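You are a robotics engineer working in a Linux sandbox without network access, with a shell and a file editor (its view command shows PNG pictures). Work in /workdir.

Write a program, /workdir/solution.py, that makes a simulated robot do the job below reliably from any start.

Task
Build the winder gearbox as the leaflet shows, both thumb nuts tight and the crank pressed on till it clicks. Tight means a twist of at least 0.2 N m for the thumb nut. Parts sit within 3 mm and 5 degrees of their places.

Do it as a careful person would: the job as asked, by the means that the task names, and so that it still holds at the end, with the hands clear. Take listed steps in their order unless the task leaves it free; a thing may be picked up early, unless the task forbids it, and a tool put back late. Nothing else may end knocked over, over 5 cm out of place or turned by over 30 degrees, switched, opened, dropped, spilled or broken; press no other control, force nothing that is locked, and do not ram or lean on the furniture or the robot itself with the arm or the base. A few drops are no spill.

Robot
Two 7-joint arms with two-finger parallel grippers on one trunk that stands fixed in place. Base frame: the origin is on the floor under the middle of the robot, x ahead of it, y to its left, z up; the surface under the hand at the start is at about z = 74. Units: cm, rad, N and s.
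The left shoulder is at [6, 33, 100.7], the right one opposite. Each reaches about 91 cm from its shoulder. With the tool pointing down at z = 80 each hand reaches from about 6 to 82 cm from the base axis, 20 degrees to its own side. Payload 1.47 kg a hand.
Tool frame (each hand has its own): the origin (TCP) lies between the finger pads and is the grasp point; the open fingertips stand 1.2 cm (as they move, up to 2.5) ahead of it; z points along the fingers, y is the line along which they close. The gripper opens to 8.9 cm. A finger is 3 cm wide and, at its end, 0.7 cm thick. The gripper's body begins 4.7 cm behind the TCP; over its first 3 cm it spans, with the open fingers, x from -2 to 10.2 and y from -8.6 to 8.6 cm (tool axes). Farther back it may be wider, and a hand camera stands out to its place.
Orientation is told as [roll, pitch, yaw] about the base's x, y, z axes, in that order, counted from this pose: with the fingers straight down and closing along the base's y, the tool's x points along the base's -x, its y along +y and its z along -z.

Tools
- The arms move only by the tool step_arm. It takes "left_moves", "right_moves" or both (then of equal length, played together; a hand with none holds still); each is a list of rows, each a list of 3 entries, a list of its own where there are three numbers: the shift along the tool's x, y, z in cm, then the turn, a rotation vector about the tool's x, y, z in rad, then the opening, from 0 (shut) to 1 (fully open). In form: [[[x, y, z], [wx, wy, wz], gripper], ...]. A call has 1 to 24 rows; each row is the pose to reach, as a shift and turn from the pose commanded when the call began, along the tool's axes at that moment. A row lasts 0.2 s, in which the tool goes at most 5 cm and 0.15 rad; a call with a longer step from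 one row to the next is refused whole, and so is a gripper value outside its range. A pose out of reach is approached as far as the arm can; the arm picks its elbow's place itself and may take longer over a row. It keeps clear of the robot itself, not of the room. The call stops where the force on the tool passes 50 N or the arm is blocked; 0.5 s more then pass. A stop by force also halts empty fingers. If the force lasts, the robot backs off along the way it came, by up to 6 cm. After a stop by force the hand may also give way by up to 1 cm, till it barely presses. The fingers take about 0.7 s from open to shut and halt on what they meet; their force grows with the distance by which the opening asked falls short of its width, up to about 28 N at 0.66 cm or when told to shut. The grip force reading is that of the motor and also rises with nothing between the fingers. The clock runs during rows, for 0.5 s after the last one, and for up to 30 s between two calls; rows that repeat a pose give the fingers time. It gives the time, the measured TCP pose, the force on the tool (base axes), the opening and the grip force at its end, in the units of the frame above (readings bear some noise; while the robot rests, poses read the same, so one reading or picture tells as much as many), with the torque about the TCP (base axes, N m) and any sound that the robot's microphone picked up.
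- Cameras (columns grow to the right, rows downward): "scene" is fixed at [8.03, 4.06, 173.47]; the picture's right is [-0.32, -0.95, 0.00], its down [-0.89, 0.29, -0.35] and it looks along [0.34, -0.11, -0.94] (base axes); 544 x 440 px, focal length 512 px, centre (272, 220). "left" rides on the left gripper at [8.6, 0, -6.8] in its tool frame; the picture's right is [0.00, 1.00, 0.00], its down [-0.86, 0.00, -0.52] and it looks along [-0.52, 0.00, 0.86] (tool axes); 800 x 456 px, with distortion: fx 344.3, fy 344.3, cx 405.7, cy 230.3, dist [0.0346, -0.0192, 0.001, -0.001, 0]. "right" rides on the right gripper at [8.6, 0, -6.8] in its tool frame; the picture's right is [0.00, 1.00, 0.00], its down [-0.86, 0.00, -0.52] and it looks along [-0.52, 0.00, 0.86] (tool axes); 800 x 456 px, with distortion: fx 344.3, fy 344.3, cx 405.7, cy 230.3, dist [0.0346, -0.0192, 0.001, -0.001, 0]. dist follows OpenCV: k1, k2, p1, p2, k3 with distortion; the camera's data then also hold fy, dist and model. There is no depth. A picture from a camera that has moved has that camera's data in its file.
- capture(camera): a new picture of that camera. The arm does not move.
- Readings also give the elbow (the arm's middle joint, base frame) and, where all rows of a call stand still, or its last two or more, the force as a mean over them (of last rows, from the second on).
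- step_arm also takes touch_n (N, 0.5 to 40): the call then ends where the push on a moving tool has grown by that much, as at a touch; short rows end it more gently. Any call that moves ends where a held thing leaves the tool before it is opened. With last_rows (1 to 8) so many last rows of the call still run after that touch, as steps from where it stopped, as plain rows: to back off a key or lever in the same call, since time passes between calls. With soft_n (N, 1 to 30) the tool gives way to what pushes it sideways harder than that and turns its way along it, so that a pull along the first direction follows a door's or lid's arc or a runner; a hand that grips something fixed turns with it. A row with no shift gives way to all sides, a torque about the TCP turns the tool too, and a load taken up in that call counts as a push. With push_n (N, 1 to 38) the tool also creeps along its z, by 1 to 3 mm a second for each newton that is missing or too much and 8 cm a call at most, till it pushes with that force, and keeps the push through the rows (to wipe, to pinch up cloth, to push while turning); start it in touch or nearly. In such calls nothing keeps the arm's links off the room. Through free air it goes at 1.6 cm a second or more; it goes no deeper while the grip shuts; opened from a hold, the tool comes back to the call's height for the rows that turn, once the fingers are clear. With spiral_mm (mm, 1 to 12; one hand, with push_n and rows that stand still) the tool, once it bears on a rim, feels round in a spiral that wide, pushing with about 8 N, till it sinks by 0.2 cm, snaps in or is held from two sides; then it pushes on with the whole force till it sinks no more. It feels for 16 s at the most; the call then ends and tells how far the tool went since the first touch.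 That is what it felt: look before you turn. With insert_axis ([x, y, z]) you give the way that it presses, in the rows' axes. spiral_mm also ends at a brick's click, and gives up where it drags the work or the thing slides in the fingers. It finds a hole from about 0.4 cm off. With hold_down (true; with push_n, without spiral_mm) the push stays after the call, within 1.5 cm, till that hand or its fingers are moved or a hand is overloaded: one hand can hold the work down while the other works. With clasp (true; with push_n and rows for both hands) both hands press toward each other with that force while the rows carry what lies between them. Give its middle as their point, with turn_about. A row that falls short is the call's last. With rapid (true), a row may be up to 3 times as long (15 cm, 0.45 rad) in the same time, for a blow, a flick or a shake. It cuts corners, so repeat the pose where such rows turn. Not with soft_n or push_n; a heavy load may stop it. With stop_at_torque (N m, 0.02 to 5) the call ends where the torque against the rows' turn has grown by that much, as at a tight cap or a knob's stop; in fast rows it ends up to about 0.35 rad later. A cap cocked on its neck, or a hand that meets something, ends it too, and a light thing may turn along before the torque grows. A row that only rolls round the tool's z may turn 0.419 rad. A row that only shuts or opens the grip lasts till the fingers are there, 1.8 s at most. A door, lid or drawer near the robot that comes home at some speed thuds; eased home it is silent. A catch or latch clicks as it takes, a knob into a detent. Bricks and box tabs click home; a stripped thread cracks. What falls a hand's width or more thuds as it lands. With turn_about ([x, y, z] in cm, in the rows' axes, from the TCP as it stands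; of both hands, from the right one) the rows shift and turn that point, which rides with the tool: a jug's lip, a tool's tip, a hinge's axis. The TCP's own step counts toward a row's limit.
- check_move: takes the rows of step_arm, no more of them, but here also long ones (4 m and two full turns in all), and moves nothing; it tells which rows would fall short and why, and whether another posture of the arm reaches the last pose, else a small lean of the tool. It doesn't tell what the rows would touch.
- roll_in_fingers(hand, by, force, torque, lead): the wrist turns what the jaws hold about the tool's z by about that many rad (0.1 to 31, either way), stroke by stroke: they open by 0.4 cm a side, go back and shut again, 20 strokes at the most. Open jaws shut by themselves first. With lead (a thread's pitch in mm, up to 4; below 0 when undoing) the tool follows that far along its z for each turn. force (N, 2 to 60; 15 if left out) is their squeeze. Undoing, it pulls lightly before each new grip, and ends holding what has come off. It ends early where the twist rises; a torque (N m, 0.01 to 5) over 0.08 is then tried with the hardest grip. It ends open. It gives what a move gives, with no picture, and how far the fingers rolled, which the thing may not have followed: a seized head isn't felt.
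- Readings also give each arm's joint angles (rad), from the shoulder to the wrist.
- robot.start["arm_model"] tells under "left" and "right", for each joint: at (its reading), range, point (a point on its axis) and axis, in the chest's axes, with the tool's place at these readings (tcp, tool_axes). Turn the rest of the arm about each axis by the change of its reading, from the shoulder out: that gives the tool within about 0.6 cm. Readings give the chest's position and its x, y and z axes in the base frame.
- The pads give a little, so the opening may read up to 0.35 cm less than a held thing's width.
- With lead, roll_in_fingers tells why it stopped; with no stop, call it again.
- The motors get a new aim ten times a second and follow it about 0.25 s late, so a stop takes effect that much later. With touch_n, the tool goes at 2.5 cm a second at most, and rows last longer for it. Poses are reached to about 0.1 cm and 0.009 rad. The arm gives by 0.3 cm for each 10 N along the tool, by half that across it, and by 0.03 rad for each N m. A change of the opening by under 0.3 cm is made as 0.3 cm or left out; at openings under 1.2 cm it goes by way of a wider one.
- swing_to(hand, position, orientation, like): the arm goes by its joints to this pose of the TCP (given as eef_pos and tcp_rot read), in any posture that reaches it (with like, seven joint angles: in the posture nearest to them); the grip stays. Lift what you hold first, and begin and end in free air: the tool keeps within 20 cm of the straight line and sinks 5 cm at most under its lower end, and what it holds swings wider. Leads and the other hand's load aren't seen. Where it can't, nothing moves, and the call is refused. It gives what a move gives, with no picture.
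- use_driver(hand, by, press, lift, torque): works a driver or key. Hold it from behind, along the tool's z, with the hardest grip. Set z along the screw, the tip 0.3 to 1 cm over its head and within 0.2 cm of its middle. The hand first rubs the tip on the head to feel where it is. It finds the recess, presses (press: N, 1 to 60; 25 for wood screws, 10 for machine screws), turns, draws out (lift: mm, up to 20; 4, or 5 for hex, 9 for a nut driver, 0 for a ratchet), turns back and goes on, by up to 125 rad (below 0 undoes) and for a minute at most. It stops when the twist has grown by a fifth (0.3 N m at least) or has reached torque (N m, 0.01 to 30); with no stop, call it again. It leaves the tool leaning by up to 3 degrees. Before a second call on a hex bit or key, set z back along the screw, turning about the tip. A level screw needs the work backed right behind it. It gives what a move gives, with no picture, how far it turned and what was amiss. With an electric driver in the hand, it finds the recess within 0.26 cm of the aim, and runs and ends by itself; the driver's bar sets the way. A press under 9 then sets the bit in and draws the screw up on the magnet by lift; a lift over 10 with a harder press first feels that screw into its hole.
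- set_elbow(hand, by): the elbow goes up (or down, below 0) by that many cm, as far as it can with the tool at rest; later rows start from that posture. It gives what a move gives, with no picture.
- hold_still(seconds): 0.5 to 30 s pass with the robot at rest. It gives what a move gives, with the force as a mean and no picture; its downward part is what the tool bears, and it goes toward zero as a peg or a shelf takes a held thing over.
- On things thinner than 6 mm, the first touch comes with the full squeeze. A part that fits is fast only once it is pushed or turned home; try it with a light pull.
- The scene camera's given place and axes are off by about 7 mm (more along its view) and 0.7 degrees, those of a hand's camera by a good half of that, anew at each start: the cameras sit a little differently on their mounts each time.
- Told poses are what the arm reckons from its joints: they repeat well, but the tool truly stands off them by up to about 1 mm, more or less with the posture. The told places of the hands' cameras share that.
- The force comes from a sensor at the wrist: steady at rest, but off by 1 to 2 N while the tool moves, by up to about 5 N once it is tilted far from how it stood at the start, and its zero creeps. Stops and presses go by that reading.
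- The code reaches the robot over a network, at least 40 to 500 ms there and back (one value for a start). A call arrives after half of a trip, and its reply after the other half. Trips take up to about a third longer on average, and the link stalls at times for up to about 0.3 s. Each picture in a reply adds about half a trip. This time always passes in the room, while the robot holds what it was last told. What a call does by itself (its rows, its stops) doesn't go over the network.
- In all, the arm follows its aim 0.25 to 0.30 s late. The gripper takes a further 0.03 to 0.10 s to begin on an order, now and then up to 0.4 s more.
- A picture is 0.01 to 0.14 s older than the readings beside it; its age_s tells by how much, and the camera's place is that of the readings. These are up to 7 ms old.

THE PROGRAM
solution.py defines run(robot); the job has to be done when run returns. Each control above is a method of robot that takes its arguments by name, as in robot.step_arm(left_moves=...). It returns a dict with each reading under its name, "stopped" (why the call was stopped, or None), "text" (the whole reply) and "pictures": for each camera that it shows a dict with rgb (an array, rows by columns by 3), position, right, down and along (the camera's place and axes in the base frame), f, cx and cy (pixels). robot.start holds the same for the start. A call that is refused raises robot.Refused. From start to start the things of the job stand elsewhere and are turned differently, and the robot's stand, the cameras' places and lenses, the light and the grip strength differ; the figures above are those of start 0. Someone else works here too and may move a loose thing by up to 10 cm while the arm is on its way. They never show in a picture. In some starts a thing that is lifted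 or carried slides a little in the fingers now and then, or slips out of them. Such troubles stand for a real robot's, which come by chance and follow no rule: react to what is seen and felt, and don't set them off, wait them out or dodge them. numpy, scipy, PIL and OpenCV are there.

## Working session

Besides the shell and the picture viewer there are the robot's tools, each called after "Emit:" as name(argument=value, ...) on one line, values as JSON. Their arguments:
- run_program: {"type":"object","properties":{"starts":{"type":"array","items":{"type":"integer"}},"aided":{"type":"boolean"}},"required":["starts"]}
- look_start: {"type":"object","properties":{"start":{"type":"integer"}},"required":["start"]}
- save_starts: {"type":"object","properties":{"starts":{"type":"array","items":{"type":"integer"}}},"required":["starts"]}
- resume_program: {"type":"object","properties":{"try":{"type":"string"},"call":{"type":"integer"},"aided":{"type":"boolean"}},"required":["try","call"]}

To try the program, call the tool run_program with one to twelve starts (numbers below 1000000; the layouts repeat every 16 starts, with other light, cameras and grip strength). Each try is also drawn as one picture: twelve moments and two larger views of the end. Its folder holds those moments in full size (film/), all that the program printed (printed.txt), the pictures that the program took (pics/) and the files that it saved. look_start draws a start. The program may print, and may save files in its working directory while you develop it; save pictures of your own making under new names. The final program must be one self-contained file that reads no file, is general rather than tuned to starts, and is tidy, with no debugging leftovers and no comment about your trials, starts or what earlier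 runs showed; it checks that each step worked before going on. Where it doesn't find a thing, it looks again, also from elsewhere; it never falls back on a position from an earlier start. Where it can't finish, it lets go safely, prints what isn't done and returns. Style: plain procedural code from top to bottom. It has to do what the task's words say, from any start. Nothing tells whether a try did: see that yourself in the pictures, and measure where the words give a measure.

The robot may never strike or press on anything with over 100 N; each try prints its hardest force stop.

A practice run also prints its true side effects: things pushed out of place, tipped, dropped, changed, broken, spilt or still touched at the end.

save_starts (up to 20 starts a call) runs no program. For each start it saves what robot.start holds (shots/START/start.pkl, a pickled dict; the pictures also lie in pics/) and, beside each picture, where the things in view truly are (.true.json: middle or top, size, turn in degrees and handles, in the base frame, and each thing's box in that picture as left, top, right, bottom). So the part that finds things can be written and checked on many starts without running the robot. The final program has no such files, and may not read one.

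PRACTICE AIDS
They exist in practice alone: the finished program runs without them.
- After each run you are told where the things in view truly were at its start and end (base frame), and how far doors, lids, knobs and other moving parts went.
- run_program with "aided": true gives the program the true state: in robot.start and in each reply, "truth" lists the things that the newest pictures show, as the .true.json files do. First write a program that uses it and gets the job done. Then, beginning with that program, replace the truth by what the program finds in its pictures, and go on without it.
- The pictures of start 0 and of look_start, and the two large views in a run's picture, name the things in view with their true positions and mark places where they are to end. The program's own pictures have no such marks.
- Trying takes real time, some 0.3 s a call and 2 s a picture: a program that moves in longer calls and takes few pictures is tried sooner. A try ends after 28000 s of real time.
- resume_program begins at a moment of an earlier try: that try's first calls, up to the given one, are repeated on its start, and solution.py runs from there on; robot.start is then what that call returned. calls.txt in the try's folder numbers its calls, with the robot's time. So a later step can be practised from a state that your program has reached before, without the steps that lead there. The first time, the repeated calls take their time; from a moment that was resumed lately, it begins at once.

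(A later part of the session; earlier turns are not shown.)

```bash
cd /workdir; cat src/60_fetching.py
```

```text
# ---------------------------------------------------------------------------------------------
# Taking a part, and getting it upright into a hand that can fit it
# ---------------------------------------------------------------------------------------------

# From above: the part's width between the fingers, and the fingertips' height over its underside.
TOP_GRIPS = {"bearing": (2.6, 0.24), "thumb nut": (2.7, 0.3), "spacer": (1.6, 2.0), "spool pinion": (1.4, 3.2),
             "double gear": (0.97, 4.7), "crank gear": (0.97, 4.9), "plate": (4.4, 0.15), "crank": (2.0, 0.5)}
# A part that lies: the point between the fingers, its width there, and whether they close along its axis.
# But for the discs, the first grip of each leaves room for the other hand to take it from above.
SIDE_GRIPS = {"spacer": [((0, 0, 0.2), 1.6, False), ((0, 0, 2.0), 1.6, False), ((0, 0, 3.8), 1.6, False), ((0, 0, 2.0), 4.0, True)],
              "spool pinion": [((0, 0, 1.1), 2.7, False), ((0, 0, 3.9), 1.4, False)],
              "double gear": [((0, 0, 1.7), 5.15, False)], "crank gear": [((0, 0, 2.95), 5.15, False)],
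              "crank": [((4.2, 0, 3.9), 1.46, False), ((0, 0, 0.99), 1.98, True), ((4.2, 0, 2.92), 3.36, True),
                        ((0, 0, -0.4), 2.0, False)],
              "bearing": [((0, 0, 0.4), 2.6, False)], "thumb nut": [((0, 0, 0.6), 2.7, False)], "plate": []}
DISCS = ("bearing", "thumb nut")
PLAY, RELEASE, HOVER, MEETING_BACK, CARRY_Z = 1.3, 0.8, 11.0, 10.0, TABLE_Z + 8.5
# What follows a grip, and what that detour costs.
SEQUELS = {"fit": 0, "hand over": 0, "put down": 12}


def top_grip(kind, spin, pitch=0.0):
    """The tool's pose in the part's frame: turned by spin about its axis, and pitched about the closing line."""
    width, tips = TOP_GRIPS[kind]
    aside = np.clip(2.6 * pitch, -0.9, 0.9) if kind in DISCS else 0.5 * (kind == "crank")
    dip = (1.5 - abs(aside)) * np.sin(abs(pitch))
    rise = tips + 0.5 * dip if kind in GEARS else max(tips, 0.15 + dip)
    return frame(rise * UP, tool_axes(spin) @ turn([0, pitch, 0])) @ frame((aside, 0, -fingertip(width)))


def grip_choices(kind, T):
    """The ways to take a part that rests at T: the tool's pose, the part's width and its point between the
    fingers, whether it is then held sideways, and what may follow at best."""
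    choices = []
    if T[2, 2] < 0.45:
        floor = max(apply(T, body_of(kind))[:, 2].min(), TABLE_Z)
        for number, (point, width, endwise) in enumerate(SIDE_GRIPS[kind]):
            middle = apply(T, point)
            for pitch, half_turns in itertools.product((0, 0.25, -0.25, 0.5, -0.5), (0, 1)):
                axes = tool_axes(heading(T[:3, 2]) + np.pi * (half_turns + endwise / 2)) @ turn([0, pitch, 0])
                depth = (middle[2] - floor - 0.2 - 1.5 * abs(np.sin(pitch))) / np.cos(pitch)
                choices += [(backed(frame(middle, axes), fingertip(width) - d), width, point, True,
                             "put down" if number or kind in DISCS else "hand over") for d in (min(depth, 1.1), 0.36) if depth > 0.35]
    else:
        width, tips = TOP_GRIPS[kind]
        spots = itertools.product((0, 3.5, -3.5, 7, -7), (0, np.pi)) if kind == "plate" else [(0, k * np.pi / 12) for k in range(24)]
        for (x, spin), pitch in itertools.product(spots, (0, 0.15, -0.15, 0.3, -0.3, 0.45, -0.45, 0.6, -0.6, 0.8, -0.8)):
            choices.append((T @ frame((x, 0, 0)) @ top_grip(kind, spin, pitch), width, (x, 0, tips), False,
                            "put down" if x or pitch else "fit"))
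    return [dict(zip(("tool", "width", "point", "sideways", "sequel"), choice)) for choice in choices if choice[0][2, 2] < -0.55]


def reachable(room, hand, goals, widths, margin, back=HOVER):
    """Which goals the hand can go to along its fingers, and for those the posture at the beginning of that way."""
    good = np.ones(len(goals), bool)
    for width, by in [(w, 0) for w in widths] + [(widths[-1], back * k / 3) for k in (1, 2, 3)]:
        good[good] = tools_clear(room, goals[good] @ frame((0, 0, -by)), gripper_points(width), margin, 0.05)
    postures = np.zeros((len(goals), 7))
    if good.any():
        low, found = pick_postures(room, hand, goals[good])
        good[good], low = found, low[found]
    if good.any():
        postures[good], reached = follow(hand, low, goals[good] @ frame((0, 0, -back)))
        good[good] = reached & (arm_clearance(room, hand, postures[good]) > 1.0)
    return good, postures


def fitting_poses(hand, kind, place):
    """The tool's poses with a part, held from above, in its place (base frame), and postures above them."""
    spins = {"crank": [0.0], "thumb nut": np.arange(12) * np.pi / 6}.get(kind, [0.0, np.pi])
    goals = np.array([state["base by"][hand] @ frame(place) @ top_grip(kind, spin) for spin in spins])
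    room = {0: np.maximum(state["tall"], state["clutter"])}
    good, postures = reachable(room, hand, goals, [OPEN / 2], 0.5, 9.0)
    if kind == "thumb nut":
        good = np.all([np.roll(good, k) for k in range(6)], 0) & (SIDE[hand] * postures[:, 6] > -0.35)
    return goals[good], postures[good]


def grip_options(part, fitters):
    """The grip choices that are in reach and clear, each with its hand and posture, the best first.
    Grips like those already tried in vain come late."""
    kind, T = part["kind"], part["pose"]
    choices, options = grip_choices(kind, T), {}
    for doubt, (clutter, margin) in enumerate([(True, 1.25), (True, 0.5), (False, 0.5), (False, 0.25)]):
        room = room_without(part, clutter=clutter)
        for hand, width in itertools.product(HANDS, {choice["width"] for choice in choices}):
            numbers = np.array([k for k, choice in enumerate(choices) if choice["width"] == width])
            good, postures = reachable(room, hand, np.array([choices[k]["tool"] for k in numbers]), [width, width + PLAY], margin)
            for k, posture in zip(numbers[good], postures[good]):
                goal, sequel = choices[k]["tool"], choices[k]["sequel"]
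                if (OTHER[hand] if sequel == "hand over" else hand) not in fitters:
                    sequel = "put down"
                point = apply(T, choices[k]["point"])
                detour = SEQUELS[sequel] + sum(14 + 2 * (other == hand) for other, place, closing in part["tried"]
                                               if np.linalg.norm(place - point) < 1 and abs(closing @ goal[:3, 1]) > 0.9)
                tips = goal[:3, 3] + fingertip(width) * goal[:3, 2]
                cost = (detour + 2.0 * doubt + 5 * np.arccos(min(1, -goal[2, 2])) + 3 * (tips - point)[2] * choices[k]["sideways"]
                        + 0.25 * np.abs(posture - joints(hand)).max() + 0.5 * abs(abs(posture[6]) - 1.5)
                        + 0.04 * np.linalg.norm(goal[:3, 3] - shoulder(hand)))
                options.setdefault((hand, k), dict(choices[k], hand=hand, posture=posture, sequel=sequel, cost=cost, detour=detour))
        if any(option["detour"] == 0 for option in options.values()):
            break
    return sorted(options.values(), key=lambda option: option["cost"])


def carried_along(kind, grip, old, new):
    """The tool's pose for a grip that was planned on a part at pose old, with the part at pose new."""
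    if grip["sideways"]:
        change = turn(UP * wrap(heading(new[:3, 2]) - heading(old[:3, 2])))
    elif kind in ("plate", "crank"):
        change = new[:3, :3] @ old[:3, :3].T
    else:
        change = turn_between(old[:3, 2], new[:3, 2])
    was, is_now = apply(old, grip["point"]), apply(new, grip["point"])
    return shifted(turned(grip["tool"], change, was), is_now - was)


def check_place(part, views):
    """Makes sure that a loose part is where it was, and measures its pose anew."""
    kind = part["kind"]
    T, share = refine(views, kind, part["pose"], 0.4)
    found = share > 0.5 and refine(views[-1:], kind, T, 0.05)[1] > 0.45
    if found:
        part["pose"] = T
    else:
        deny(part)
    review(views[-1])
    if not found or part["pose"] is None:
        raise Trouble(f"the {kind} is not where it was")


def grasp(hand, part, T, grip, sure):
    """Shuts the fingers on a part at pose T and notes how it sits in them."""
    kind, width = part["kind"], grip["width"]
    set_fingers(hand, 0)
    found = opening(hand)
    if not -0.45 < found - width < 0.25:
        set_fingers(hand, min(OPEN, max(found, width) + PLAY))
        raise Trouble(f"the fingers met {found:.1f} cm where the {kind} has {width:.1f}")
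    pose = inverse(mean_pose([state["aim"][hand], tool(hand)])) @ T
    point, endwise = apply(pose, grip["point"]), abs(pose[1, 2]) > 0.7
    pose = turned(pose, turn_between(pose[:3, 2], unit(pose[:3, 2] * ([0, 1, 0] if endwise else [1, 0, 1]))), point)
    if kind == "plate":
        pose = turned(pose, turn_between(pose[:3, 0], unit(pose[:3, 0] * [1, 0, 1])), point)
    state["held"][hand] = dict(grip, part=part, pose=shifted(pose, [0, -point[1], 0]), width=found, rest=T, sure=sure, tries=0)
    part.update(pose=None, tried=[])


def lift_clear(hand):
    """Raises what the hand holds above all that may stand on the table."""
    lowest = apply(state["aim"][hand], load_of(hand))[:, 2].min()
    if lowest < CARRY_Z:
        rise(hand, CARRY_Z - lowest)


def pick_up(part, grip):
    kind, planned, hand = part["kind"], part["pose"], grip["hand"]
    part["tried"].append((hand, apply(planned, grip["point"]), grip["tool"][:3, 1]))
    park(OTHER[hand])
    set_fingers(hand, grip["width"] + PLAY)
    travel(hand, backed(grip["tool"], HOVER), grip["posture"])
    views = [look(hand)]
    check_place(part, views)
    near = min(fingertip(grip["width"]) - apply(inverse(grip["tool"]) @ planned, body_of(kind))[:, 2].min() + 1.5, HOVER - 2)
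    if glide(hand, backed(carried_along(kind, grip, planned, part["pose"]), near)):
        raise Trouble(f"the hand was stopped above the {kind}")
    views.append(look(hand))
    check_place(part, views)
    T = part["pose"]
    goal = carried_along(kind, grip, planned, T)
    glide(hand, backed(goal, near - 1.0))
    if glide(hand, goal, 0.25, touch_n=3.5):
        raise Trouble(f"the fingers met something at the {kind}")
    grasp(hand, part, T, grip, rests_flat(kind, T) and not grip["sideways"])
    lift_clear(hand)


def fit_in_view(view, kind, T, doubt, reaches, pivot, blockers=()):
    """Fits a part, its teeth too, with the doubts along the tool's axes."""
    phases = np.arange(0, 2 * np.pi / TEETH[kind] - 0.01, np.pi / 24) if kind in TEETH else [0.0]
    fits = [fit_pose([view], kind, T @ frame(axes=turn(UP * phase)), doubt, reaches, view["tool"][:3, :3], pivot, blockers)
            for phase in phases]
    return max(fits, key=lambda fit: fit[1])[:2]


def see_held(hand, view):
    """Measures how the part sits in the fingers: as it was taken, unless the picture clearly shows otherwise."""
    held = state["held"][hand]
    kind, guess = held["part"]["kind"], view["tool"] @ held["pose"]
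    pivot = apply(guess, held["point"])
    spin = 0.1 if kind in TEETH else 0.002
    twists = (spin, 0.03) if held["sideways"] else (0.002, spin)
    T, share = fit_in_view(view, kind, guess, (0.2, 0.1, 0.003, twists[0], 0.001, twists[1]), (5, 3, 2), pivot)
    loose = (0.5, 0.1, 0.5, twists[0], 0.15, twists[1])
    slid, fits = fit_in_view(view, kind, guess, loose, (14, 9, 5, 3, 2), pivot)
    for down, pitch in [(d, p) for d in (0, 0.4, 0.9) for p in (0, 0.15, -0.15, 0.35, -0.35)]:
        if max(share, fits) < 0.7:
            start = shifted(turned(guess, turn(view["tool"][:3, 1] * pitch), pivot), -down * UP)
            slid, fits = max((slid, fits), fit_in_view(view, kind, start, loose, (7, 4, 2, 2), pivot), key=lambda fit: fit[1])
    moved = np.linalg.norm(apply(slid @ inverse(T), pivot) - pivot) > 0.3 or angle_between(slid[:3, 2], T[:3, 2]) > 0.06
    if fits > share + (-0.03 if fits > 0.7 and (moved or not held["sure"]) else 0.12):
        T, share = slid, fits
    if share < 0.4:
        raise Trouble(f"the {kind} does not sit in the fingers as it should")
    held["pose"] = inverse(view["tool"]) @ T


def lower(hand, z, pace=0.12, force=4):
    """Goes straight down to a height of the TCP, or till it touches. Returns how far it is still above."""
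    glide(hand, shifted(state["aim"][hand], UP * (z - state["aim"][hand][2, 3])), pace, touch_n=force)
    return tool(hand)[2, 3] - z


def let_go(hand, T, by=PLAY):
    held = state["held"].pop(hand)
    held["part"]["pose"] = T
    set_fingers(hand, min(OPEN, opening(hand) + by))
    return held["part"]


def goal_for(hand, target, nominal):
    """The tool's pose that puts the held part at the target, with the tool turned much as in nominal."""
    held = state["held"][hand]
    axes = turn_between(nominal[:3, :3] @ held["pose"][:3, 2], target[:3, 2]) @ nominal[:3, :3]
    if held["part"]["kind"] in ("plate", "crank"):
        off = np.arcsin(cross(axes @ held["pose"][:3, 0], target[:3, 0]) @ target[:3, 2])
        axes = turn(target[:3, 2] * off * np.sign(axes @ held["pose"][:3, 0] @ target[:3, 0])) @ axes
    return frame(target[:3, 3] - axes @ held["pose"][:3, 3], axes)


def free_spots(radius):
    """Places on the bare table with so much room around them, the handiest for both arms first."""
    free = (state["bare"] & (room_without()[0] == 0)).astype(np.uint8)
    room = cv2.distanceTransform(free, cv2.DIST_L2, 5)[::12, ::12] * MAP_CELL
    spots = np.stack([MAP_X, MAP_Y, np.full(MAP_SIZE, TABLE_Z)], -1)[::12, ::12][room > radius]
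    cost = np.linalg.norm(spots - [42, 0, TABLE_Z], axis=1) - 3 * np.minimum(room[room > radius] - radius, 3)
    return spots[np.argsort(cost)]


def put_down(hand, fitters):
    """Sets the held part on a free place from which it can be taken better, standing if it is held from above.
    A disc that is held on edge is set down aslant, to fall flat."""
    held = state["held"][hand]
    part, kind = held["part"], held["part"]["kind"]
    axes = held["rest"][:3, :3] if held["sideways"] else np.eye(3)
    if held["sideways"] and kind in DISCS:
        axes = turn(0.7 * unit(cross(axes[:, 2], UP))) @ axes
    body = body_of(kind) @ axes.T
    middle = np.append((body.min(0) + body.max(0))[:2] / 2, body[:, 2].min())
    rests = np.array([frame(axes=turn(UP * spin)) @ frame(-middle, axes) for spin in np.arange(12) * np.pi / 6])
    room = room_without()
    for spot in free_spots(min(np.linalg.norm((body - middle)[:, :2], axis=1).max() + 2.0, 6.0))[:40]:
        targets = frame(spot) @ rests
        goals = targets @ inverse(held["pose"])
        good, postures = reachable(room, hand, goals, [held["width"] + PLAY], 0.5)
        good &= tools_clear(room, goals, load_of(hand), 1.0, -0.1)
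        if good.any():
            k = np.argmin(np.abs(postures - joints(hand)).max(1) + 99 * ~good)
            if not fitters or any(option["detour"] == 0 for option in grip_options(dict(part, pose=targets[k]), fitters)[:1]):
                break
    else:
        raise Trouble(f"there is no free place for the {kind}")
    travel(hand, backed(goals[k], HOVER), postures[k])
    glide(hand, shifted(goals[k], 3 * UP))
    try:
        see_held(hand, look(hand))
    except Trouble:
        held["sure"] = False
    goal = goal_for(hand, targets[k], goals[k])
    glide(hand, shifted(goal, 2 * UP))
    lower(hand, goal[2, 3] + 0.5, 0.3, 3)
    lower(hand, goal[2, 3] - 0.8, 0.07, 2)
    let_go(hand, targets[k])
    glide(hand, backed(state["aim"][hand], 2.5), 0.6)
    glide(hand, backed(state["aim"][hand], HOVER - 2.5))


def meetings(giver):
    """Ways in which the other hand can take the held part along its axis, as (the giver's pose and posture,
    the taker's pose and its posture before it), the best first."""
    held, taker = state["held"][giver], OTHER[giver]
    kind = held["part"]["kind"]
    width, room, found = TOP_GRIPS[kind][0], room_without(), []
    grips = []
    for spin in [0.0] if kind == "crank" else heading(held["pose"][1, :2]) + np.pi / 2 + np.arange(4) * np.pi / 2:
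        for grip in [backed(top_grip(kind, spin), by) for by in (0, 0.2, 0.4, 0.6)]:
            if min(gap_to_gripper(apply(held["pose"] @ backed(grip, by), gripper_points(width + wide)), held["width"] + more)
                   for by in (0, 1.5) for wide, more in ((PLAY, 0), (0, RELEASE))) > 0.15:
                grips.append(grip)
                break
    along = -held["pose"][:3, 2]
    middle, across = unit(UP + along), unit(along - UP)
    inner = np.array([middle, across, cross(middle, across)])
    poses = []
    for way, tip in [(w, t) for w in (0, 0.5, -0.5) for t in (0, 0.3, -0.3)]:
        side = level(SIDE[giver] * np.pi / 2 + way)
        outer = turn(tip * cross(UP, side)) @ np.array([-UP, side, cross(-UP, side)]).T
        poses += [frame((x, y, z), outer @ inner) for x in (34, 42, 50) for y in (-10, 0, 10) for z in (85, 89, 94)]
    poses = np.array(poses)
    poses = poses[tools_clear(room, poses, np.vstack([gripper_points(held["width"] + PLAY), load_of(giver)]), 1.5, 2.0)]
    postures, good = pick_postures(room, giver, poses)
    poses, postures = poses[good], postures[good]
    for grip in grips:
        goals = poses @ held["pose"] @ grip
        good, before = reachable(room, taker, goals, [width + PLAY], 1.5, MEETING_BACK)
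        good &= arm_clearance(room, taker, before, postures) > 0.5
        for k in np.flatnonzero(good):
            cost = (0.25 * poses[k, 2, 3] + np.abs(postures[k, 4:]).sum() / 3 + np.abs(before[k, 4:]).sum() / 3
                    + 3 * (heights_at(room, poses[k, :3, 3], 3.0) > 0))
            found.append((cost, poses[k], postures[k], goals[k], before[k]))
    return [meeting[1:] for meeting in sorted(found, key=lambda meeting: meeting[0])]


def hand_over(giver, fitters):
    """Gives a part that is held sideways to the other hand, which takes it along its axis."""
    held, taker = state["held"][giver], OTHER[giver]
    part, kind = held["part"], held["part"]["kind"]
    width, tips = TOP_GRIPS[kind]
    see_held(giver, look(giver))
    options = meetings(giver)
    if not options:
        raise Trouble(f"the hands cannot meet over the {kind}")
    pose, posture, goal, before = options[0]
    grip = {"tool": goal, "width": width, "point": tips * UP, "sideways": False, "sequel": "fit" if taker in fitters else "put down"}
    planned = pose @ held["pose"]
    park(taker)
    set_fingers(taker, width + PLAY)
    travel(giver, pose, posture)
    see_held(giver, look(giver))
    T = pose @ held["pose"]
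    goal = carried_along(kind, grip, planned, T)
    travel(taker, backed(goal, MEETING_BACK), before)
    glide(taker, backed(goal, height_of(kind) - tips + 1.5))
    fingers = [(pose, box_corners(gripper_boxes(held["width"])[:11]))]
    T, share = fit_in_view(look(taker), kind, T, (0.3, 0.3, 0.1, 0.02, 0.02, 0.1 if kind in TEETH else 0.02), (8, 4, 2, 2),
                           apply(T, grip["point"]), fingers)
    if share < 0.4:
        raise Trouble(f"the {taker} camera does not find the {kind} in the other hand")
    goal = carried_along(kind, grip, planned, T)
    glide(taker, backed(goal, height_of(kind) - tips + 0.6))
    if glide(taker, goal, 0.2, touch_n=3.5) and np.linalg.norm(tool(taker)[:3, 3] - goal[:3, 3]) > 0.3:
        raise Trouble(f"the fingers met something at the {kind}")
    grasp(taker, part, T, grip, False)
    let_go(giver, None, RELEASE)
    glide(giver, backed(state["aim"][giver], 9), 1.0)
    park(giver)


def take_one(kind, fitters):
    """Picks up a loose part of this kind: one that has strayed onto the base, else the handiest."""
    offers = []
    for part in sorted(loose_parts(kind), key=lambda p: np.linalg.norm(p["pose"][:3, 3] - state["base"][:3, 3])):
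        offers += [(grip["detour"] - 30 * on_base(middle_of(kind, part["pose"])), part, grip) for grip in grip_options(part, fitters)[:1]]
        if offers and offers[-1][0] <= 0:
            break
    if not offers:
        for part in loose_parts(kind):
            deny(part)
        raise Trouble(f"no {kind} is to be had")
    pick_up(*min(offers, key=lambda offer: offer[0])[1:])


def fetch(kind, fitters):
    """Gets a part of this kind upright into one of the hands that can fit it, and returns that hand."""
    for _ in range(5):
        if not state["held"]:
            search(kind)
            take_one(kind, fitters)
        (hand, held), = state["held"].items()
        held["tries"] += 1
        if held["sequel"] == "fit" and held["tries"] <= 3:
            return hand
        if held["sequel"] == "hand over" and held["tries"] <= 2:
            hand_over(hand, fitters)
        else:
            put_down(hand, fitters)
    raise Trouble(f"the {kind} could not be got upright into a hand")
```

```bash
cd /workdir; cat src/70_fitting.py; cat work/wrap.py work/e9.py work/e11.py work/rs.sh work/s.sh work/build.sh
```

```text
# ---------------------------------------------------------------------------------------------
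# Fitting the parts
# ---------------------------------------------------------------------------------------------

SHAFTS = (SEAT_PITCH, 0.0, -SEAT_PITCH)
SHAFT_TOPS = (7.45, 7.45, 9.3)
# The leaflet's steps: the part, its place (along the base and up), and the height at which it first meets others.
STEPS = ([("bearing", x, 1.5, BLOCK_TOP) for x in SHAFTS] + [(gear, x, 1.4, 2.6) for gear, x in zip(GEARS, SHAFTS)]
         + [("spacer", side * STUD_PITCH, BLOCK_TOP, STUD_TOP) for side in (1, -1)] + [("plate", 0.0, 6.0, STUD_TOP)]
         + [("bearing", x, 6.4, top) for x, top in zip(SHAFTS, SHAFT_TOPS)]
         + [("thumb nut", side * STUD_PITCH, 6.9, STUD_TOP) for side in (1, -1)] + [("crank", -SEAT_PITCH, 8.0, 9.3)])
ABOVE_ALL = 10.4
NUT_TORQUE, NUT_LEAD = 0.3, 1.25


def move_base(change):
    state["base"] = change @ state["base"]
    for hand in HANDS:
        state["base by"][hand] = change @ state["base by"][hand]
    for part in state["parts"]:
        if part["placed"]:
            part["pose"] = change @ part["pose"]


def base_in_view(hand, view, guess):
    """Fits the base from a guess at its pose and notes where it stands. Tells whether it was found."""
    old = state["base by"][hand]
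    blockers = [(guess @ inverse(old) @ p["pose"], BULK[p["kind"]]) for p in state["parts"] if p["placed"]]
    if hand in state["held"]:
        blockers.append((view["tool"] @ state["held"][hand]["pose"], BULK[state["held"][hand]["part"]["kind"]]))
    T, share, count = fit_pose([view], "base", guess, (0.2, 0.2, 0, 0, 0, 0.01), (10, 5, 2, 2), blockers=blockers)
    if share > 0.55 and count > 40:
        move_base(T @ inverse(old))
    return share > 0.55 and count > 40


def see_base(hand, view):
    """Measures the base's pose anew; it stands loose and may have slid."""
    if base_in_view(hand, view, state["base by"][hand]):
        return
    for distance in (18, 24):
        for view in look_around(hand, apply(state["base"], [0, DOT_SIDE, BLOCK_TOP]), 2, distance, 6.0):
            if any(base_in_view(hand, view, guess) for guess in base_guesses(view)):
                raise Trouble("the base had to be looked for")
    raise Trouble("the base is not to be seen")


def bring_over(hand, place, entry):
    """Carries the held part to just above the height at which it enters, lined up by a picture.
    Returns the tool's pose with the part in its place."""
    kind = state["held"][hand]["part"]["kind"]
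    goals, postures = fitting_poses(hand, kind, place)
    cameras = (inverse(state["base"]) @ goals @ [8.6, 0, 0, 1])[:, 0]
    k = np.argmin(np.abs(cameras) + 0.1 * np.abs(postures - joints(hand)).max(1))
    aside = -state["base"][:3, 1] * (10.5 if kind == "plate" else 7.0)
    above = shifted(goal_for(hand, state["base by"][hand] @ frame(place), goals[k]), UP * (ABOVE_ALL - place[2]))
    beside = shifted(above, aside)
    travel(hand, beside, follow(hand, follow(hand, postures[k], above)[0], beside)[0][0])
    view = look(hand)
    see_held(hand, view)
    see_base(hand, view)
    goal = goal_for(hand, state["base by"][hand] @ frame(place), goals[k])
    glide(hand, shifted(goal, UP * (ABOVE_ALL - place[2])))
    lower(hand, goal[2, 3] + entry - place[2] + 0.35, 0.45)
    return goal


def held_axis(hand):
    return apply(state["aim"][hand], state["held"][hand]["pose"][:3, 3] if hand in state["held"] else np.zeros(3))


def wiggle(hand, radius, twist, force):
    """Presses down lightly while the hand goes twice round a small circle and twists to and fro."""
    start, axis = state["aim"][hand], held_axis(hand)
    sizes = np.minimum(np.minimum(np.arange(1, 25) / 4, np.arange(23, -1, -1) / 2), 1)
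    play(hand, [shifted(turned(start, turn(UP * twist * size * np.sin(0.4 * k)), axis), radius * size * level(0.62 * k))
                for k, size in enumerate(sizes)], push_n=force)


def work_in(hand, z, slack, twist):
    """Lowers the held part till the TCP is within slack of height z, and works it in where it meets a rim."""
    for radius, force in ((0.14, 3), (0.24, 3), (0.34, 4), (0.15, 6), (None, 7)):
        if lower(hand, z, force=force) < slack:
            return
        if radius:
            wiggle(hand, radius, twist, force + 0.5)
            if tool(hand)[2, 3] - z < slack:
                return
    raise Trouble(f"the {state['held'][hand]['part']['kind']} does not go in")


def hop_in(hand, z, slack):
    """Lowers the held part at its aim and then at places round it, lifting it in between, till the TCP gets within
    slack of height z. A shaft that stands loose would follow a part that slides on it."""
    aim = state["aim"][hand]
    for by in [0 * UP] + [radius * level(2 * np.pi * k / count) for radius, count in ((0.16, 6), (0.32, 10)) for k in range(count)]:
        if by.any():
            rise(hand, 0.2)
            glide(hand, shifted(aim, by + UP * (state["aim"][hand] - aim)[2, 3]))
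        if lower(hand, z, force=2.5) < slack:
            return
    raise Trouble(f"the {state['held'][hand]['part']['kind']} does not go in")


def leave_in_place(hand, place):
    part = let_go(hand, state["base"] @ frame(place))
    part["placed"] = True
    return part


def touch_top(hand, x, top, width):
    """Sets the fingertips, so far apart, on a fitted part. Returns the TCP's height for the part in its place."""
    rise(hand, max(0.0, TABLE_Z + top + 1.2 + fingertip(width) - state["aim"][hand][2, 3]))
    if width != state["asked"][hand]:
        set_fingers(hand, width)
    axes = tool_axes(yaw_and_lean(state["aim"][hand][:3, :3])[0])
    goal = frame(apply(state["base by"][hand], (x, 0, top + fingertip(width))), axes)
    glide(hand, frame(np.append(goal[:2, 3], state["aim"][hand][2, 3]), axes))
    lower(hand, goal[2, 3] + 0.7, 0.45)
    lower(hand, goal[2, 3] - 0.45, force=3)
    return goal[2, 3]


def feel_top(hand, x, top, width, force=0):
    """Feels a fitted part, pressing it home if it stands high. Returns how much higher it is than it should be."""
    z = touch_top(hand, x, top, width)
    for radius in (0.15, 0.3, 0.45):
        if force and tool(hand)[2, 3] - z > 0.12:
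            wiggle(hand, radius, 0, force)
    return tool(hand)[2, 3] - z


def confirm(part, off):
    """A part that is not at its height counts as loose again."""
    if not -0.3 < off < 0.2:
        part.update(placed=False, pose=shifted(part["pose"], UP * max(off, 0)))
        raise Trouble(f"the {part['kind']} is {off:.1f} cm off its height")


def press_bearing(hand, part, place):
    part.update(placed=True, pose=state["base"] @ frame(place))
    confirm(part, feel_top(hand, place[0], place[2] + 0.8, 1.45, 5))


def seat_bearing(hand, goal, place):
    hop_in(hand, goal[2, 3] + 0.3, 0.35)
    press_bearing(hand, leave_in_place(hand, place), place)


def seat_gear(hand, goal, place):
    work_in(hand, goal[2, 3] - 0.3, 0.68, 0.15)
    part = leave_in_place(hand, place)
    confirm(part, feel_top(hand, place[0], place[2] + height_of(part["kind"]), 0))


def seat_spacer(hand, goal, place):
    work_in(hand, goal[2, 3] - 0.3, 0.55, 0)
    leave_in_place(hand, place)


def seat_plate(hand, goal, place):
    work_in(hand, goal[2, 3] - 0.3, 0.5, 0.012)
    part = leave_in_place(hand, place)
    confirm(part, feel_top(hand, 0.0, place[2] + 0.9, 2.6, 5))


def roll(hand, by):
    """Turns the nut between the fingers, stroke by stroke. Tells whether the twist reached the torque."""
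    call("roll_in_fingers", hand, state["aim"][hand], hand=hand, by=by, force=15, torque=NUT_TORQUE, lead=NUT_LEAD * np.sign(by))
    state["aim"][hand], state["asked"][hand] = tool(hand), opening(hand)
    return "rose to the torque" in state["now"]["text"]


def screw_on(hand, goal, place):
    """Starts the held nut on its stud, runs it down and tightens it."""
    if lower(hand, goal[2, 3], 0.06, 2.5) < 0.2:
        raise Trouble("the thumb nut has missed its stud")
    wiggle(hand, 0.1, 0, 3)
    start, axis = state["aim"][hand], held_axis(hand)
    play(hand, [turned(start, turn(-UP * 0.108 * k), axis) for k in range(1, 25)], push_n=4)
    part = leave_in_place(hand, place)
    width, off = TOP_GRIPS["thumb nut"][0], tool(hand)[2, 3] - goal[2, 3]
    for _ in range(3):
        grip = state["base by"][hand] @ frame(place + UP * (off + 0.2)) @ top_grip("thumb nut", 0)
        glide(hand, frame(np.append(grip[:2, 3], state["aim"][hand][2, 3]), state["aim"][hand][:3, :3]))
        lower(hand, grip[2, 3], 0.3)
        tight = roll(hand, 31) or roll(hand, 31)
        off = feel_top(hand, place[0], place[2] + 1.2, 1.2)
        if tight and abs(off) < 0.2:
            return
        if not -0.3 < off < 0.7:
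            break
        rise(hand, 0.5)
        set_fingers(hand, width + PLAY)
    confirm(part, off if abs(off) > 0.3 else 0.3)


def press_on(hand, goal, place):
    """Slides the held crank onto its shaft and presses it till it clicks, at need with the fingertips."""
    work_in(hand, goal[2, 3] + 0.1, 0.35, 0)
    state["heard"] = ""
    lower(hand, goal[2, 3] - 0.8, 0.08, 24)
    rise(hand, max(0.0, tool(hand)[2, 3] - state["aim"][hand][2, 3]))
    part = leave_in_place(hand, place)
    z = touch_top(hand, place[0], place[2] + 1.98, 0)
    for force in (28, 38):
        if not clicked() and tool(hand)[2, 3] - z < 0.6:
            lower(hand, z - 1.5, 0.08, force)
            z = touch_top(hand, place[0], place[2] + 1.98, 0)
    if not clicked():
        confirm(part, max(tool(hand)[2, 3] - z, 0.2))


def clicked():
    return "snap" in state["heard"] or "click" in state["heard"]


FITTINGS = {"bearing": seat_bearing, "spacer": seat_spacer, "plate": seat_plate, "thumb nut": screw_on, "crank": press_on}


# ---------------------------------------------------------------------------------------------
# The job
# ---------------------------------------------------------------------------------------------

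def draw_back():
    """Takes each hand that is low up and out of whatever it is in."""
    for hand in HANDS:
        for _ in range(2):
            try:
                if hand not in state["held"] and tool(hand)[2, 3] < TABLE_Z + ABOVE_ALL and tool(hand)[2, 2] > -0.98:
                    glide(hand, backed(state["aim"][hand], 6), 1.0)
                lowest = apply(state["aim"][hand], np.vstack([gripper_points(opening(hand)), load_of(hand)]))[:, 2].min()
                if lowest < TABLE_Z + ABOVE_ALL - 0.3:
                    rise(hand, TABLE_Z + ABOVE_ALL - lowest)
                break
            except Trouble as trouble:
                print(f"While drawing back: {trouble}.")


def attempt(action, times):
    """Runs an action till it works; after the last failure its trouble is passed on."""
    for left in reversed(range(times)):
        try:
            return action()
        except Trouble as trouble:
            print(f"Trouble: {trouble}.")
            if left == 0:
                raise
        finally:
            draw_back()


def install(kind, x, z, entry):
    place = np.array([x, 0.0, z])
    fitters = [hand for hand in HANDS if len(fitting_poses(hand, kind, place)[0])]
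    if not fitters:
        raise Trouble(f"no hand reaches the place of the {kind}")
    if kind == "bearing" and not state["held"]:
        search(kind)
        for part in loose_parts(kind):
            if np.linalg.norm(apply(inverse(state["base"]), part["pose"][:3, 3]) - place) < 0.6:
                goals, postures = fitting_poses(fitters[0], kind, place)
                park(OTHER[fitters[0]])
                travel(fitters[0], backed(goals[0], 9.0), postures[0])
                return press_bearing(fitters[0], part, place)
    hand = fetch(kind, fitters)
    FITTINGS.get(kind, seat_gear)(hand, bring_over(hand, place, entry), place)


def withdraw(hand):
    if hand in state["held"]:
        put_down(hand, [])
    park(hand)


def run(robot):
    begin(robot)
    left = list(STEPS)
    try:
        attempt(survey, 3)
        while left:
            attempt(lambda: install(*left[0]), 12)
            left.pop(0)
    except Trouble:
        print("Not fitted: " + ", ".join(step[0] for step in left) + ".")
    else:
        print("The gearbox is built: both thumb nuts are tight and the crank has clicked.")
    for hand in HANDS:
        try:
            attempt(lambda: withdraw(hand), 3)
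        except Trouble:
            print(f"The {hand} hand could not be cleared.")
# ---- development wrapper: logs, pictures, checkpoints ----
import pickle, time as _time, traceback
np.set_printoptions(precision=3, suppress=True, linewidth=220)
LOG = open('log.txt', 'w'); CALLS = [0]; VIEWS = [0]
def note(*a):
    print(*a, file=LOG, flush=True)
class Spy:
    def __init__(s, robot): s.r = robot; s.Refused = robot.Refused; s.start = robot.start
    def __getattr__(s, name):
        def f(**kw):
            CALLS[0] += 1
            try: r = getattr(s.r, name)(**kw)
            except s.r.Refused as e:
                CALLS[0] -= 1; note('  %s REFUSED %s' % (name, e), {k: np.round(v, 3) if k != 'hand' else v for k, v in kw.items()} if name == 'swing_to' else ''); raise
            if name == 'capture':
                s.pic = r['pictures'][kw['camera']]; return r
            h = kw.get('hand') or ('left' if 'left_moves' in kw else 'right')
            g = {k: v for k, v in kw.items() if k not in ('left_moves', 'right_moves', 'hand', 'position', 'orientation', 'like')}
            extra = ' | '.join(l for l in r['text'].split('\n') if l.strip() and not l.startswith(('left', 'right', 'chest', 'time', 'stopped')))
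            if name == 'check_move': note('  check', r['text']); return r
            note('  #%d %.0fs %s %s' % (CALLS[0], r['time'], name[:4], h[0]), r[h + '_eef_pos'], r[h + '_tcp_rot'], 'F', r[h + '_wrist_force'], 'Mz', r[h + '_moment'][2], 'w', r[h + '_grip_width'], g or '', (r['stopped'] or '').split('; the commanded')[0], extra[:260], 'q', np.array(r[h + '_joint angles']))
            return r
        return f
_look = look
def look(hand):
    v = _look(hand); VIEWS[0] += 1; v['id'] = VIEWS[0]
    p = dict(state['robot'].pic); p['rgb'] = cv2.imencode('.png', p['rgb'])[1]
    pickle.dump((hand, p, state['correction'][hand], state['balance'][hand], v['tool'], v['width']), open('v%03d.pkl' % VIEWS[0], 'wb'))
    note('  view', VIEWS[0], hand)
    return v
def rel(T): return (T[:3, 3], T[:3, 2], round(float(heading(T[:3, 0])), 3))
def spy_on(name, before=None, after=None):
    f = globals()[name]
    def g(*a, **k):
        b = before(*a, **k) if before else None
        r = f(*a, **k)
        if after: after(b, r, *a, **k)
        return r
    globals()[name] = g
spy_on('fit_in_view', None, lambda b, r, view, kind, T, *a, **k: note('     fit', kind, round(r[1], 2), *rel(inverse(view['tool']) @ r[0])))
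spy_on('see_held', lambda h, v: note('   held was', *rel(state['held'][h]['pose']), 'tool-aim', (v['tool'] - state['aim'][h])[:3, 3]), lambda b, r, h, v: note('   held now', *rel(state['held'][h]['pose'])))
spy_on('move_base', lambda c: note('   base moves', (c @ state['base'] - state['base'])[:2, 3], round(rotvec_of(c[:3, :3])[2], 4)))
spy_on('pick_up', lambda p, g: note('PICK', p['kind'], *rel(p['pose']), g['hand'], g['sequel'], g['point'], round(g['cost'], 1), np.round(yaw_and_lean(g['tool'][:3, :3])[0], 2), yaw_and_lean(g['tool'][:3, :3])[1]))
spy_on('check_place', None, lambda b, r, p, v: note('   at', *rel(p['pose'])))
spy_on('bring_over', lambda h, p, e: note('FIT', state['held'][h]['part']['kind'], p, h), lambda b, r, *a: note('   goal', r[:3, 3]))
spy_on('feel_top', None, lambda b, r, *a, **k: note('   TOP off', round(r, 3)))
spy_on('put_down', lambda *a: note('PUT DOWN')); spy_on('hand_over', lambda *a: note('HAND OVER'))
spy_on('candidates', None, lambda b, r, v, k, c, s: note('   candidates', k, [x.get('id') for x in v], [(round(float(a), 2), *middle_of(k, T).round(1).tolist(), round(float(T[2, 2]), 2)) for a, T in r[:max(3, c + 1)]]))
spy_on('search', lambda k: lost_parts() and note('SEARCH', [p['kind'] for p in lost_parts()]))
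def checkpoint(name):
    pickle.dump(({k: v for k, v in state.items() if k not in ('robot', 'now')}, CALLS[0], VIEWS[0]), open('ck_%s.pkl' % name, 'wb'))
    note('CHECKPOINT', name, 'call', CALLS[0])
def restore(robot, path):
    s, CALLS[0], VIEWS[0] = pickle.load(open(path, 'rb')); state.update(s); state.update(robot=robot, now=robot.start); state.setdefault('denied', []); [p.setdefault('tried', []) for p in state['parts']]
def tell_parts():
    for p in state['parts']:
        T = p['pose']
        note('   ', p['kind'], None if T is None else (apply(T, (body_of(p['kind']).min(0) + body_of(p['kind']).max(0)) / 2), round(np.degrees(np.arccos(min(1, T[2, 2]))))))
RESUME=('024_start10',14); LAST=15
_run, _install, _begin, _survey, ALL = run, install, begin, survey, list(STEPS)
SEEN=set()
def install(*step):
    k=ALL.index(step)
    if k not in SEEN: SEEN.add(k); checkpoint(str(k))
    return _install(*step)
def survey():
    if not RESUME: _survey(); tell_parts()
def begin(robot):
    if RESUME: restore(robot,'/workdir/runs/%s/ck_%d.pkl'%RESUME); state.setdefault('heard','')
    else: _begin(robot)
_print=print
def print(*a,**k):
    if k: return _print(*a,**k)
    note('>>',*a)
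    if not a[0].startswith('Trouble'): _print(*a)
def run(robot):
    STEPS[:]=ALL[RESUME[1] if RESUME else 0:LAST]
    try: _run(Spy(robot)); checkpoint('end'); note('CPU',_time.process_time())
    except Exception: note(traceback.format_exc()); _print('CRASH')
RESUME=None; LAST=15
_run, _install, _begin, _survey, ALL = run, install, begin, survey, list(STEPS)
SEEN=set()
def install(*step):
    k=ALL.index(step)
    if k not in SEEN: SEEN.add(k); checkpoint(str(k))
    return _install(*step)
def survey():
    if not RESUME: _survey(); tell_parts()
def begin(robot):
    if RESUME: restore(robot,'/workdir/runs/%s/ck_%d.pkl'%RESUME); state.setdefault('heard','')
    else: _begin(robot)
_print=print
def print(*a,**k):
    if k: return _print(*a,**k)
    note('>>',*a)
    if not a[0].startswith('Trouble'): _print(*a)
def run(robot):
    STEPS[:]=ALL[RESUME[1] if RESUME else 0:LAST]
    try: _run(Spy(robot)); checkpoint('end'); note('CPU',_time.process_time())
    except Exception: note(traceback.format_exc()); _print('CRASH')
# development only: lets parts go on the way, to practise finding them again
DROPPED={}; RNG=[]
def chance():
    if not RNG: RNG.append(np.random.default_rng(int(np.abs(state['robot'].start['pictures']['scene']['rgb'].astype(int)).sum())%100000+SALT))
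    return RNG[0]
SALT=0; P_DROP=0.75; P_LATE=0.12
def plan_drop():
    k=max(SEEN) if SEEN else -1
    if k not in DROPPED: u=chance().uniform(); DROPPED[k]='late' if u<P_LATE else 'swing' if u<P_DROP else None
    return k
def let_slip(hand,poses):
    note('DEV DROP',state['held'][hand]['part']['kind'],tool(hand)[:3,3])
    state['asked'][hand]=opening(hand)+1.0; play(hand,poses); set_fingers(hand,0)
    raise Trouble('dev drop did not let go')
_swing,_glide=swing,glide
def swing(hand,goal,posture,halvings=3):
    if len(state['held'])==1 and hand in state['held'] and DROPPED[plan_drop()]=='swing':
        DROPPED[plan_drop()]=None; q=joints(hand); qs=q+np.linspace(chance().uniform(0.05,0.9),1,200)[:,None]*(posture-q); Ts=forward(hand,qs)[2]
        _swing(hand,Ts[0],qs[0]); rows=[Ts[0]]
        for T in Ts:
            if len(rows)<3 and (np.linalg.norm((T-rows[-1])[:3,3])>3 or np.linalg.norm(rotvec_of(T[:3,:3].T@rows[-1][:3,:3]))>0.12): rows.append(T)
        let_slip(hand,rows[1:] or rows)
    return _swing(hand,goal,posture,halvings)
def glide(hand,goal,pace=3.0,**g):
    if hand in state['held'] and len(state['held'])==1 and DROPPED[plan_drop()]=='late' and np.linalg.norm((goal-state['aim'][hand])[:2,3])>5:
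        DROPPED[plan_drop()]=None; a=state['aim'][hand]; f=chance().uniform(0.1,0.8); _glide(hand,shifted(a,f*(goal-a)[:3,3]))
        let_slip(hand,[shifted(a,min(1,f+0.3)*(goal-a)[:3,3])])
    return _glide(hand,goal,pace,**g)
#!/bin/bash
# rs.sh script run step last : build for a resume and tell the call number
cd /workdir; sed -i "1s/.*/RESUME=('$2',$3); LAST=$4/" work/$1.py; [ "$2" = none ] && sed -i "1s/.*/RESUME=None; LAST=$4/" work/$1.py; work/build.sh $1; [ "$2" = none ] || grep "CHECKPOINT $3 " runs/$2/log.txt
#!/bin/bash
# s.sh run pattern before after
grep -B$3 -A$4 -m1 -E "$2" /workdir/runs/$1/log.txt | sed -E 's/ q \[.*//; s/stopped in row [0-9]+ \((left|right) hand\): the force on the tool changed.*/TOUCH/; s/ Mz [-0-9.]+//; s/np.float64//g' | cut -c1-${5:-140}
#!/bin/bash
cd /workdir; for f in src/*.py; do cat $f; echo; echo; done > /tmp/_s.py; cat /tmp/_s.py work/wrap.py work/$1.py > solution.py; python3 -c "import ast;ast.parse(open('/workdir/solution.py').read())"
```

```bash
cd /workdir; for s in 0 2 6 15; do echo "=== $s"; grep -E "^>>|DEV DROP|CPU|^CHECK" runs/026_start$s/log.txt | sed -E 's/ call [0-9]+//' | uniq -c | cut -c1-130; done
```

```text
=== 0
      1 CHECKPOINT 0
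      1 CHECKPOINT 1
      1 >> Trouble: the bearing is not where it was.
      1 CHECKPOINT 2
      1 DEV DROP bearing [ 46.16 -10.06  86.48]
      1 >> Trouble: the bearing has slipped out of the fingers.
      1 CHECKPOINT 3
      1 CHECKPOINT 4
      1 DEV DROP double gear [44.38 -1.92 91.46]
      1 >> Trouble: the double gear has slipped out of the fingers.
      1 CHECKPOINT 5
      1 DEV DROP crank gear [57.55  7.67 91.32]
      1 >> Trouble: the crank gear has slipped out of the fingers.
      1 CHECKPOINT 6
      1 DEV DROP spacer [ 41.12 -14.22  88.76]
      1 >> Trouble: the spacer has slipped out of the fingers.
      1 CHECKPOINT 7
      2 >> Trouble: the fingers met something at the spacer.
     10 >> Trouble: there is no free place for the spacer.
      1 >> Not fitted: spacer, plate, bearing, bearing, bearing, thumb nut, thumb nut, crank.
      1 CHECKPOINT end
      1 CPU 326.295656373
=== 2
      1 CHECKPOINT 0
      1 DEV DROP bearing [ 62.26 -22.12  86.51]
      1 >> Trouble: the bearing has slipped out of the fingers.
      1 >> Trouble: the bearing is not where it was.
      1 CHECKPOINT 1
      1 DEV DROP bearing [49.02 -7.54 86.47]
      1 >> Trouble: the bearing has slipped out of the fingers.
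      1 CHECKPOINT 2
      1 DEV DROP bearing [ 50.87 -43.14  85.48]
      1 >> Trouble: the bearing has slipped out of the fingers.
      1 CHECKPOINT 3
      1 DEV DROP spool pinion [48.91  2.74 91.86]
      1 >> Trouble: the spool pinion has slipped out of the fingers.
      1 CHECKPOINT 4
      1 DEV DROP double gear [ 40.59 -12.36  90.69]
      1 >> Trouble: the double gear has slipped out of the fingers.
      1 CHECKPOINT 5
      1 DEV DROP crank gear [59.54 -8.41 92.77]
      1 >> Trouble: the crank gear has slipped out of the fingers.
      1 CHECKPOINT 6
      1 CHECKPOINT 7
      1 DEV DROP spacer [54.23 -6.54 88.79]
      1 >> Trouble: the spacer has slipped out of the fingers.
      6 >> Trouble: no spacer is to be had.
      1 >> Trouble: the spacer is not where it was.
      2 >> Trouble: no spacer is to be had.
      2 >> Trouble: the spacer is not where it was.
      1 >> Not fitted: spacer, plate, bearing, bearing, bearing, thumb nut, thumb nut, crank.
      1 CHECKPOINT end
      1 CPU 181.230012258
=== 6
      1 CHECKPOINT 0
      1 DEV DROP bearing [58.96  0.12 85.6 ]
      1 >> Trouble: the bearing has slipped out of the fingers.
      1 CHECKPOINT 1
      1 DEV DROP bearing [ 64.11 -16.03  86.2 ]
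      1 >> Trouble: the bearing has slipped out of the fingers.
      1 CHECKPOINT 2
      1 CHECKPOINT 3
      1 DEV DROP spool pinion [74.6  11.76 89.79]
      1 >> Trouble: the spool pinion has slipped out of the fingers.
      1 CHECKPOINT 4
      1 DEV DROP double gear [53.32 15.34 90.46]
      1 >> Trouble: the double gear has slipped out of the fingers.
      1 CHECKPOINT 5
      1 DEV DROP crank gear [64.97 10.1  90.31]
      1 >> Trouble: the crank gear has slipped out of the fingers.
      1 CHECKPOINT 6
      1 CHECKPOINT 7
      1 DEV DROP spacer [63.7   1.53 88.88]
      1 >> Trouble: the spacer has slipped out of the fingers.
      1 >> Trouble: the fingers met something at the spacer.
      1 >> Trouble: the spacer is not where it was.
      4 >> Trouble: no spacer is to be had.
      1 >> Trouble: the spacer is not where it was.
      1 >> Trouble: no spacer is to be had.
      1 >> Trouble: the spacer is not where it was.
      2 >> Trouble: no spacer is to be had.
      1 >> Not fitted: spacer, plate, bearing, bearing, bearing, thumb nut, thumb nut, crank.
      1 CHECKPOINT end
      1 CPU 328.352894012
=== 15
      1 CHECKPOINT 0
      1 CHECKPOINT 1
      1 DEV DROP bearing [ 57.44 -19.01  85.79]
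      1 >> Trouble: the bearing has slipped out of the fingers.
      1 CHECKPOINT 2
      1 DEV DROP bearing [ 62.47 -21.51  85.74]
      1 >> Trouble: the bearing has slipped out of the fingers.
      1 CHECKPOINT 3
      1 >> Trouble: the spool pinion has slipped out of the fingers.
      1 CHECKPOINT 4
      1 DEV DROP double gear [57.22 25.08 90.26]
      1 >> Trouble: the double gear has slipped out of the fingers.
      3 >> Trouble: the double gear is not where it was.
      1 CHECKPOINT 5
      1 CHECKPOINT 6
      1 DEV DROP spacer [64.93 -1.04 89.48]
      1 >> Trouble: the spacer has slipped out of the fingers.
      1 CHECKPOINT 7
      3 >> Trouble: no spacer is to be had.
      1 >> Trouble: the spacer is not where it was.
      3 >> Trouble: no spacer is to be had.
      1 >> Trouble: the spacer is not where it was.
      2 >> Trouble: swing_to was refused: it found no way there; nothing moved.
      1 >> Trouble: no spacer is to be had.
      1 >> Trouble: the spacer is not where it was.
      1 >> Not fitted: spacer, plate, bearing, bearing, bearing, thumb nut, thumb nut, crank.
      1 CHECKPOINT end
      1 CPU 252.064724639
```

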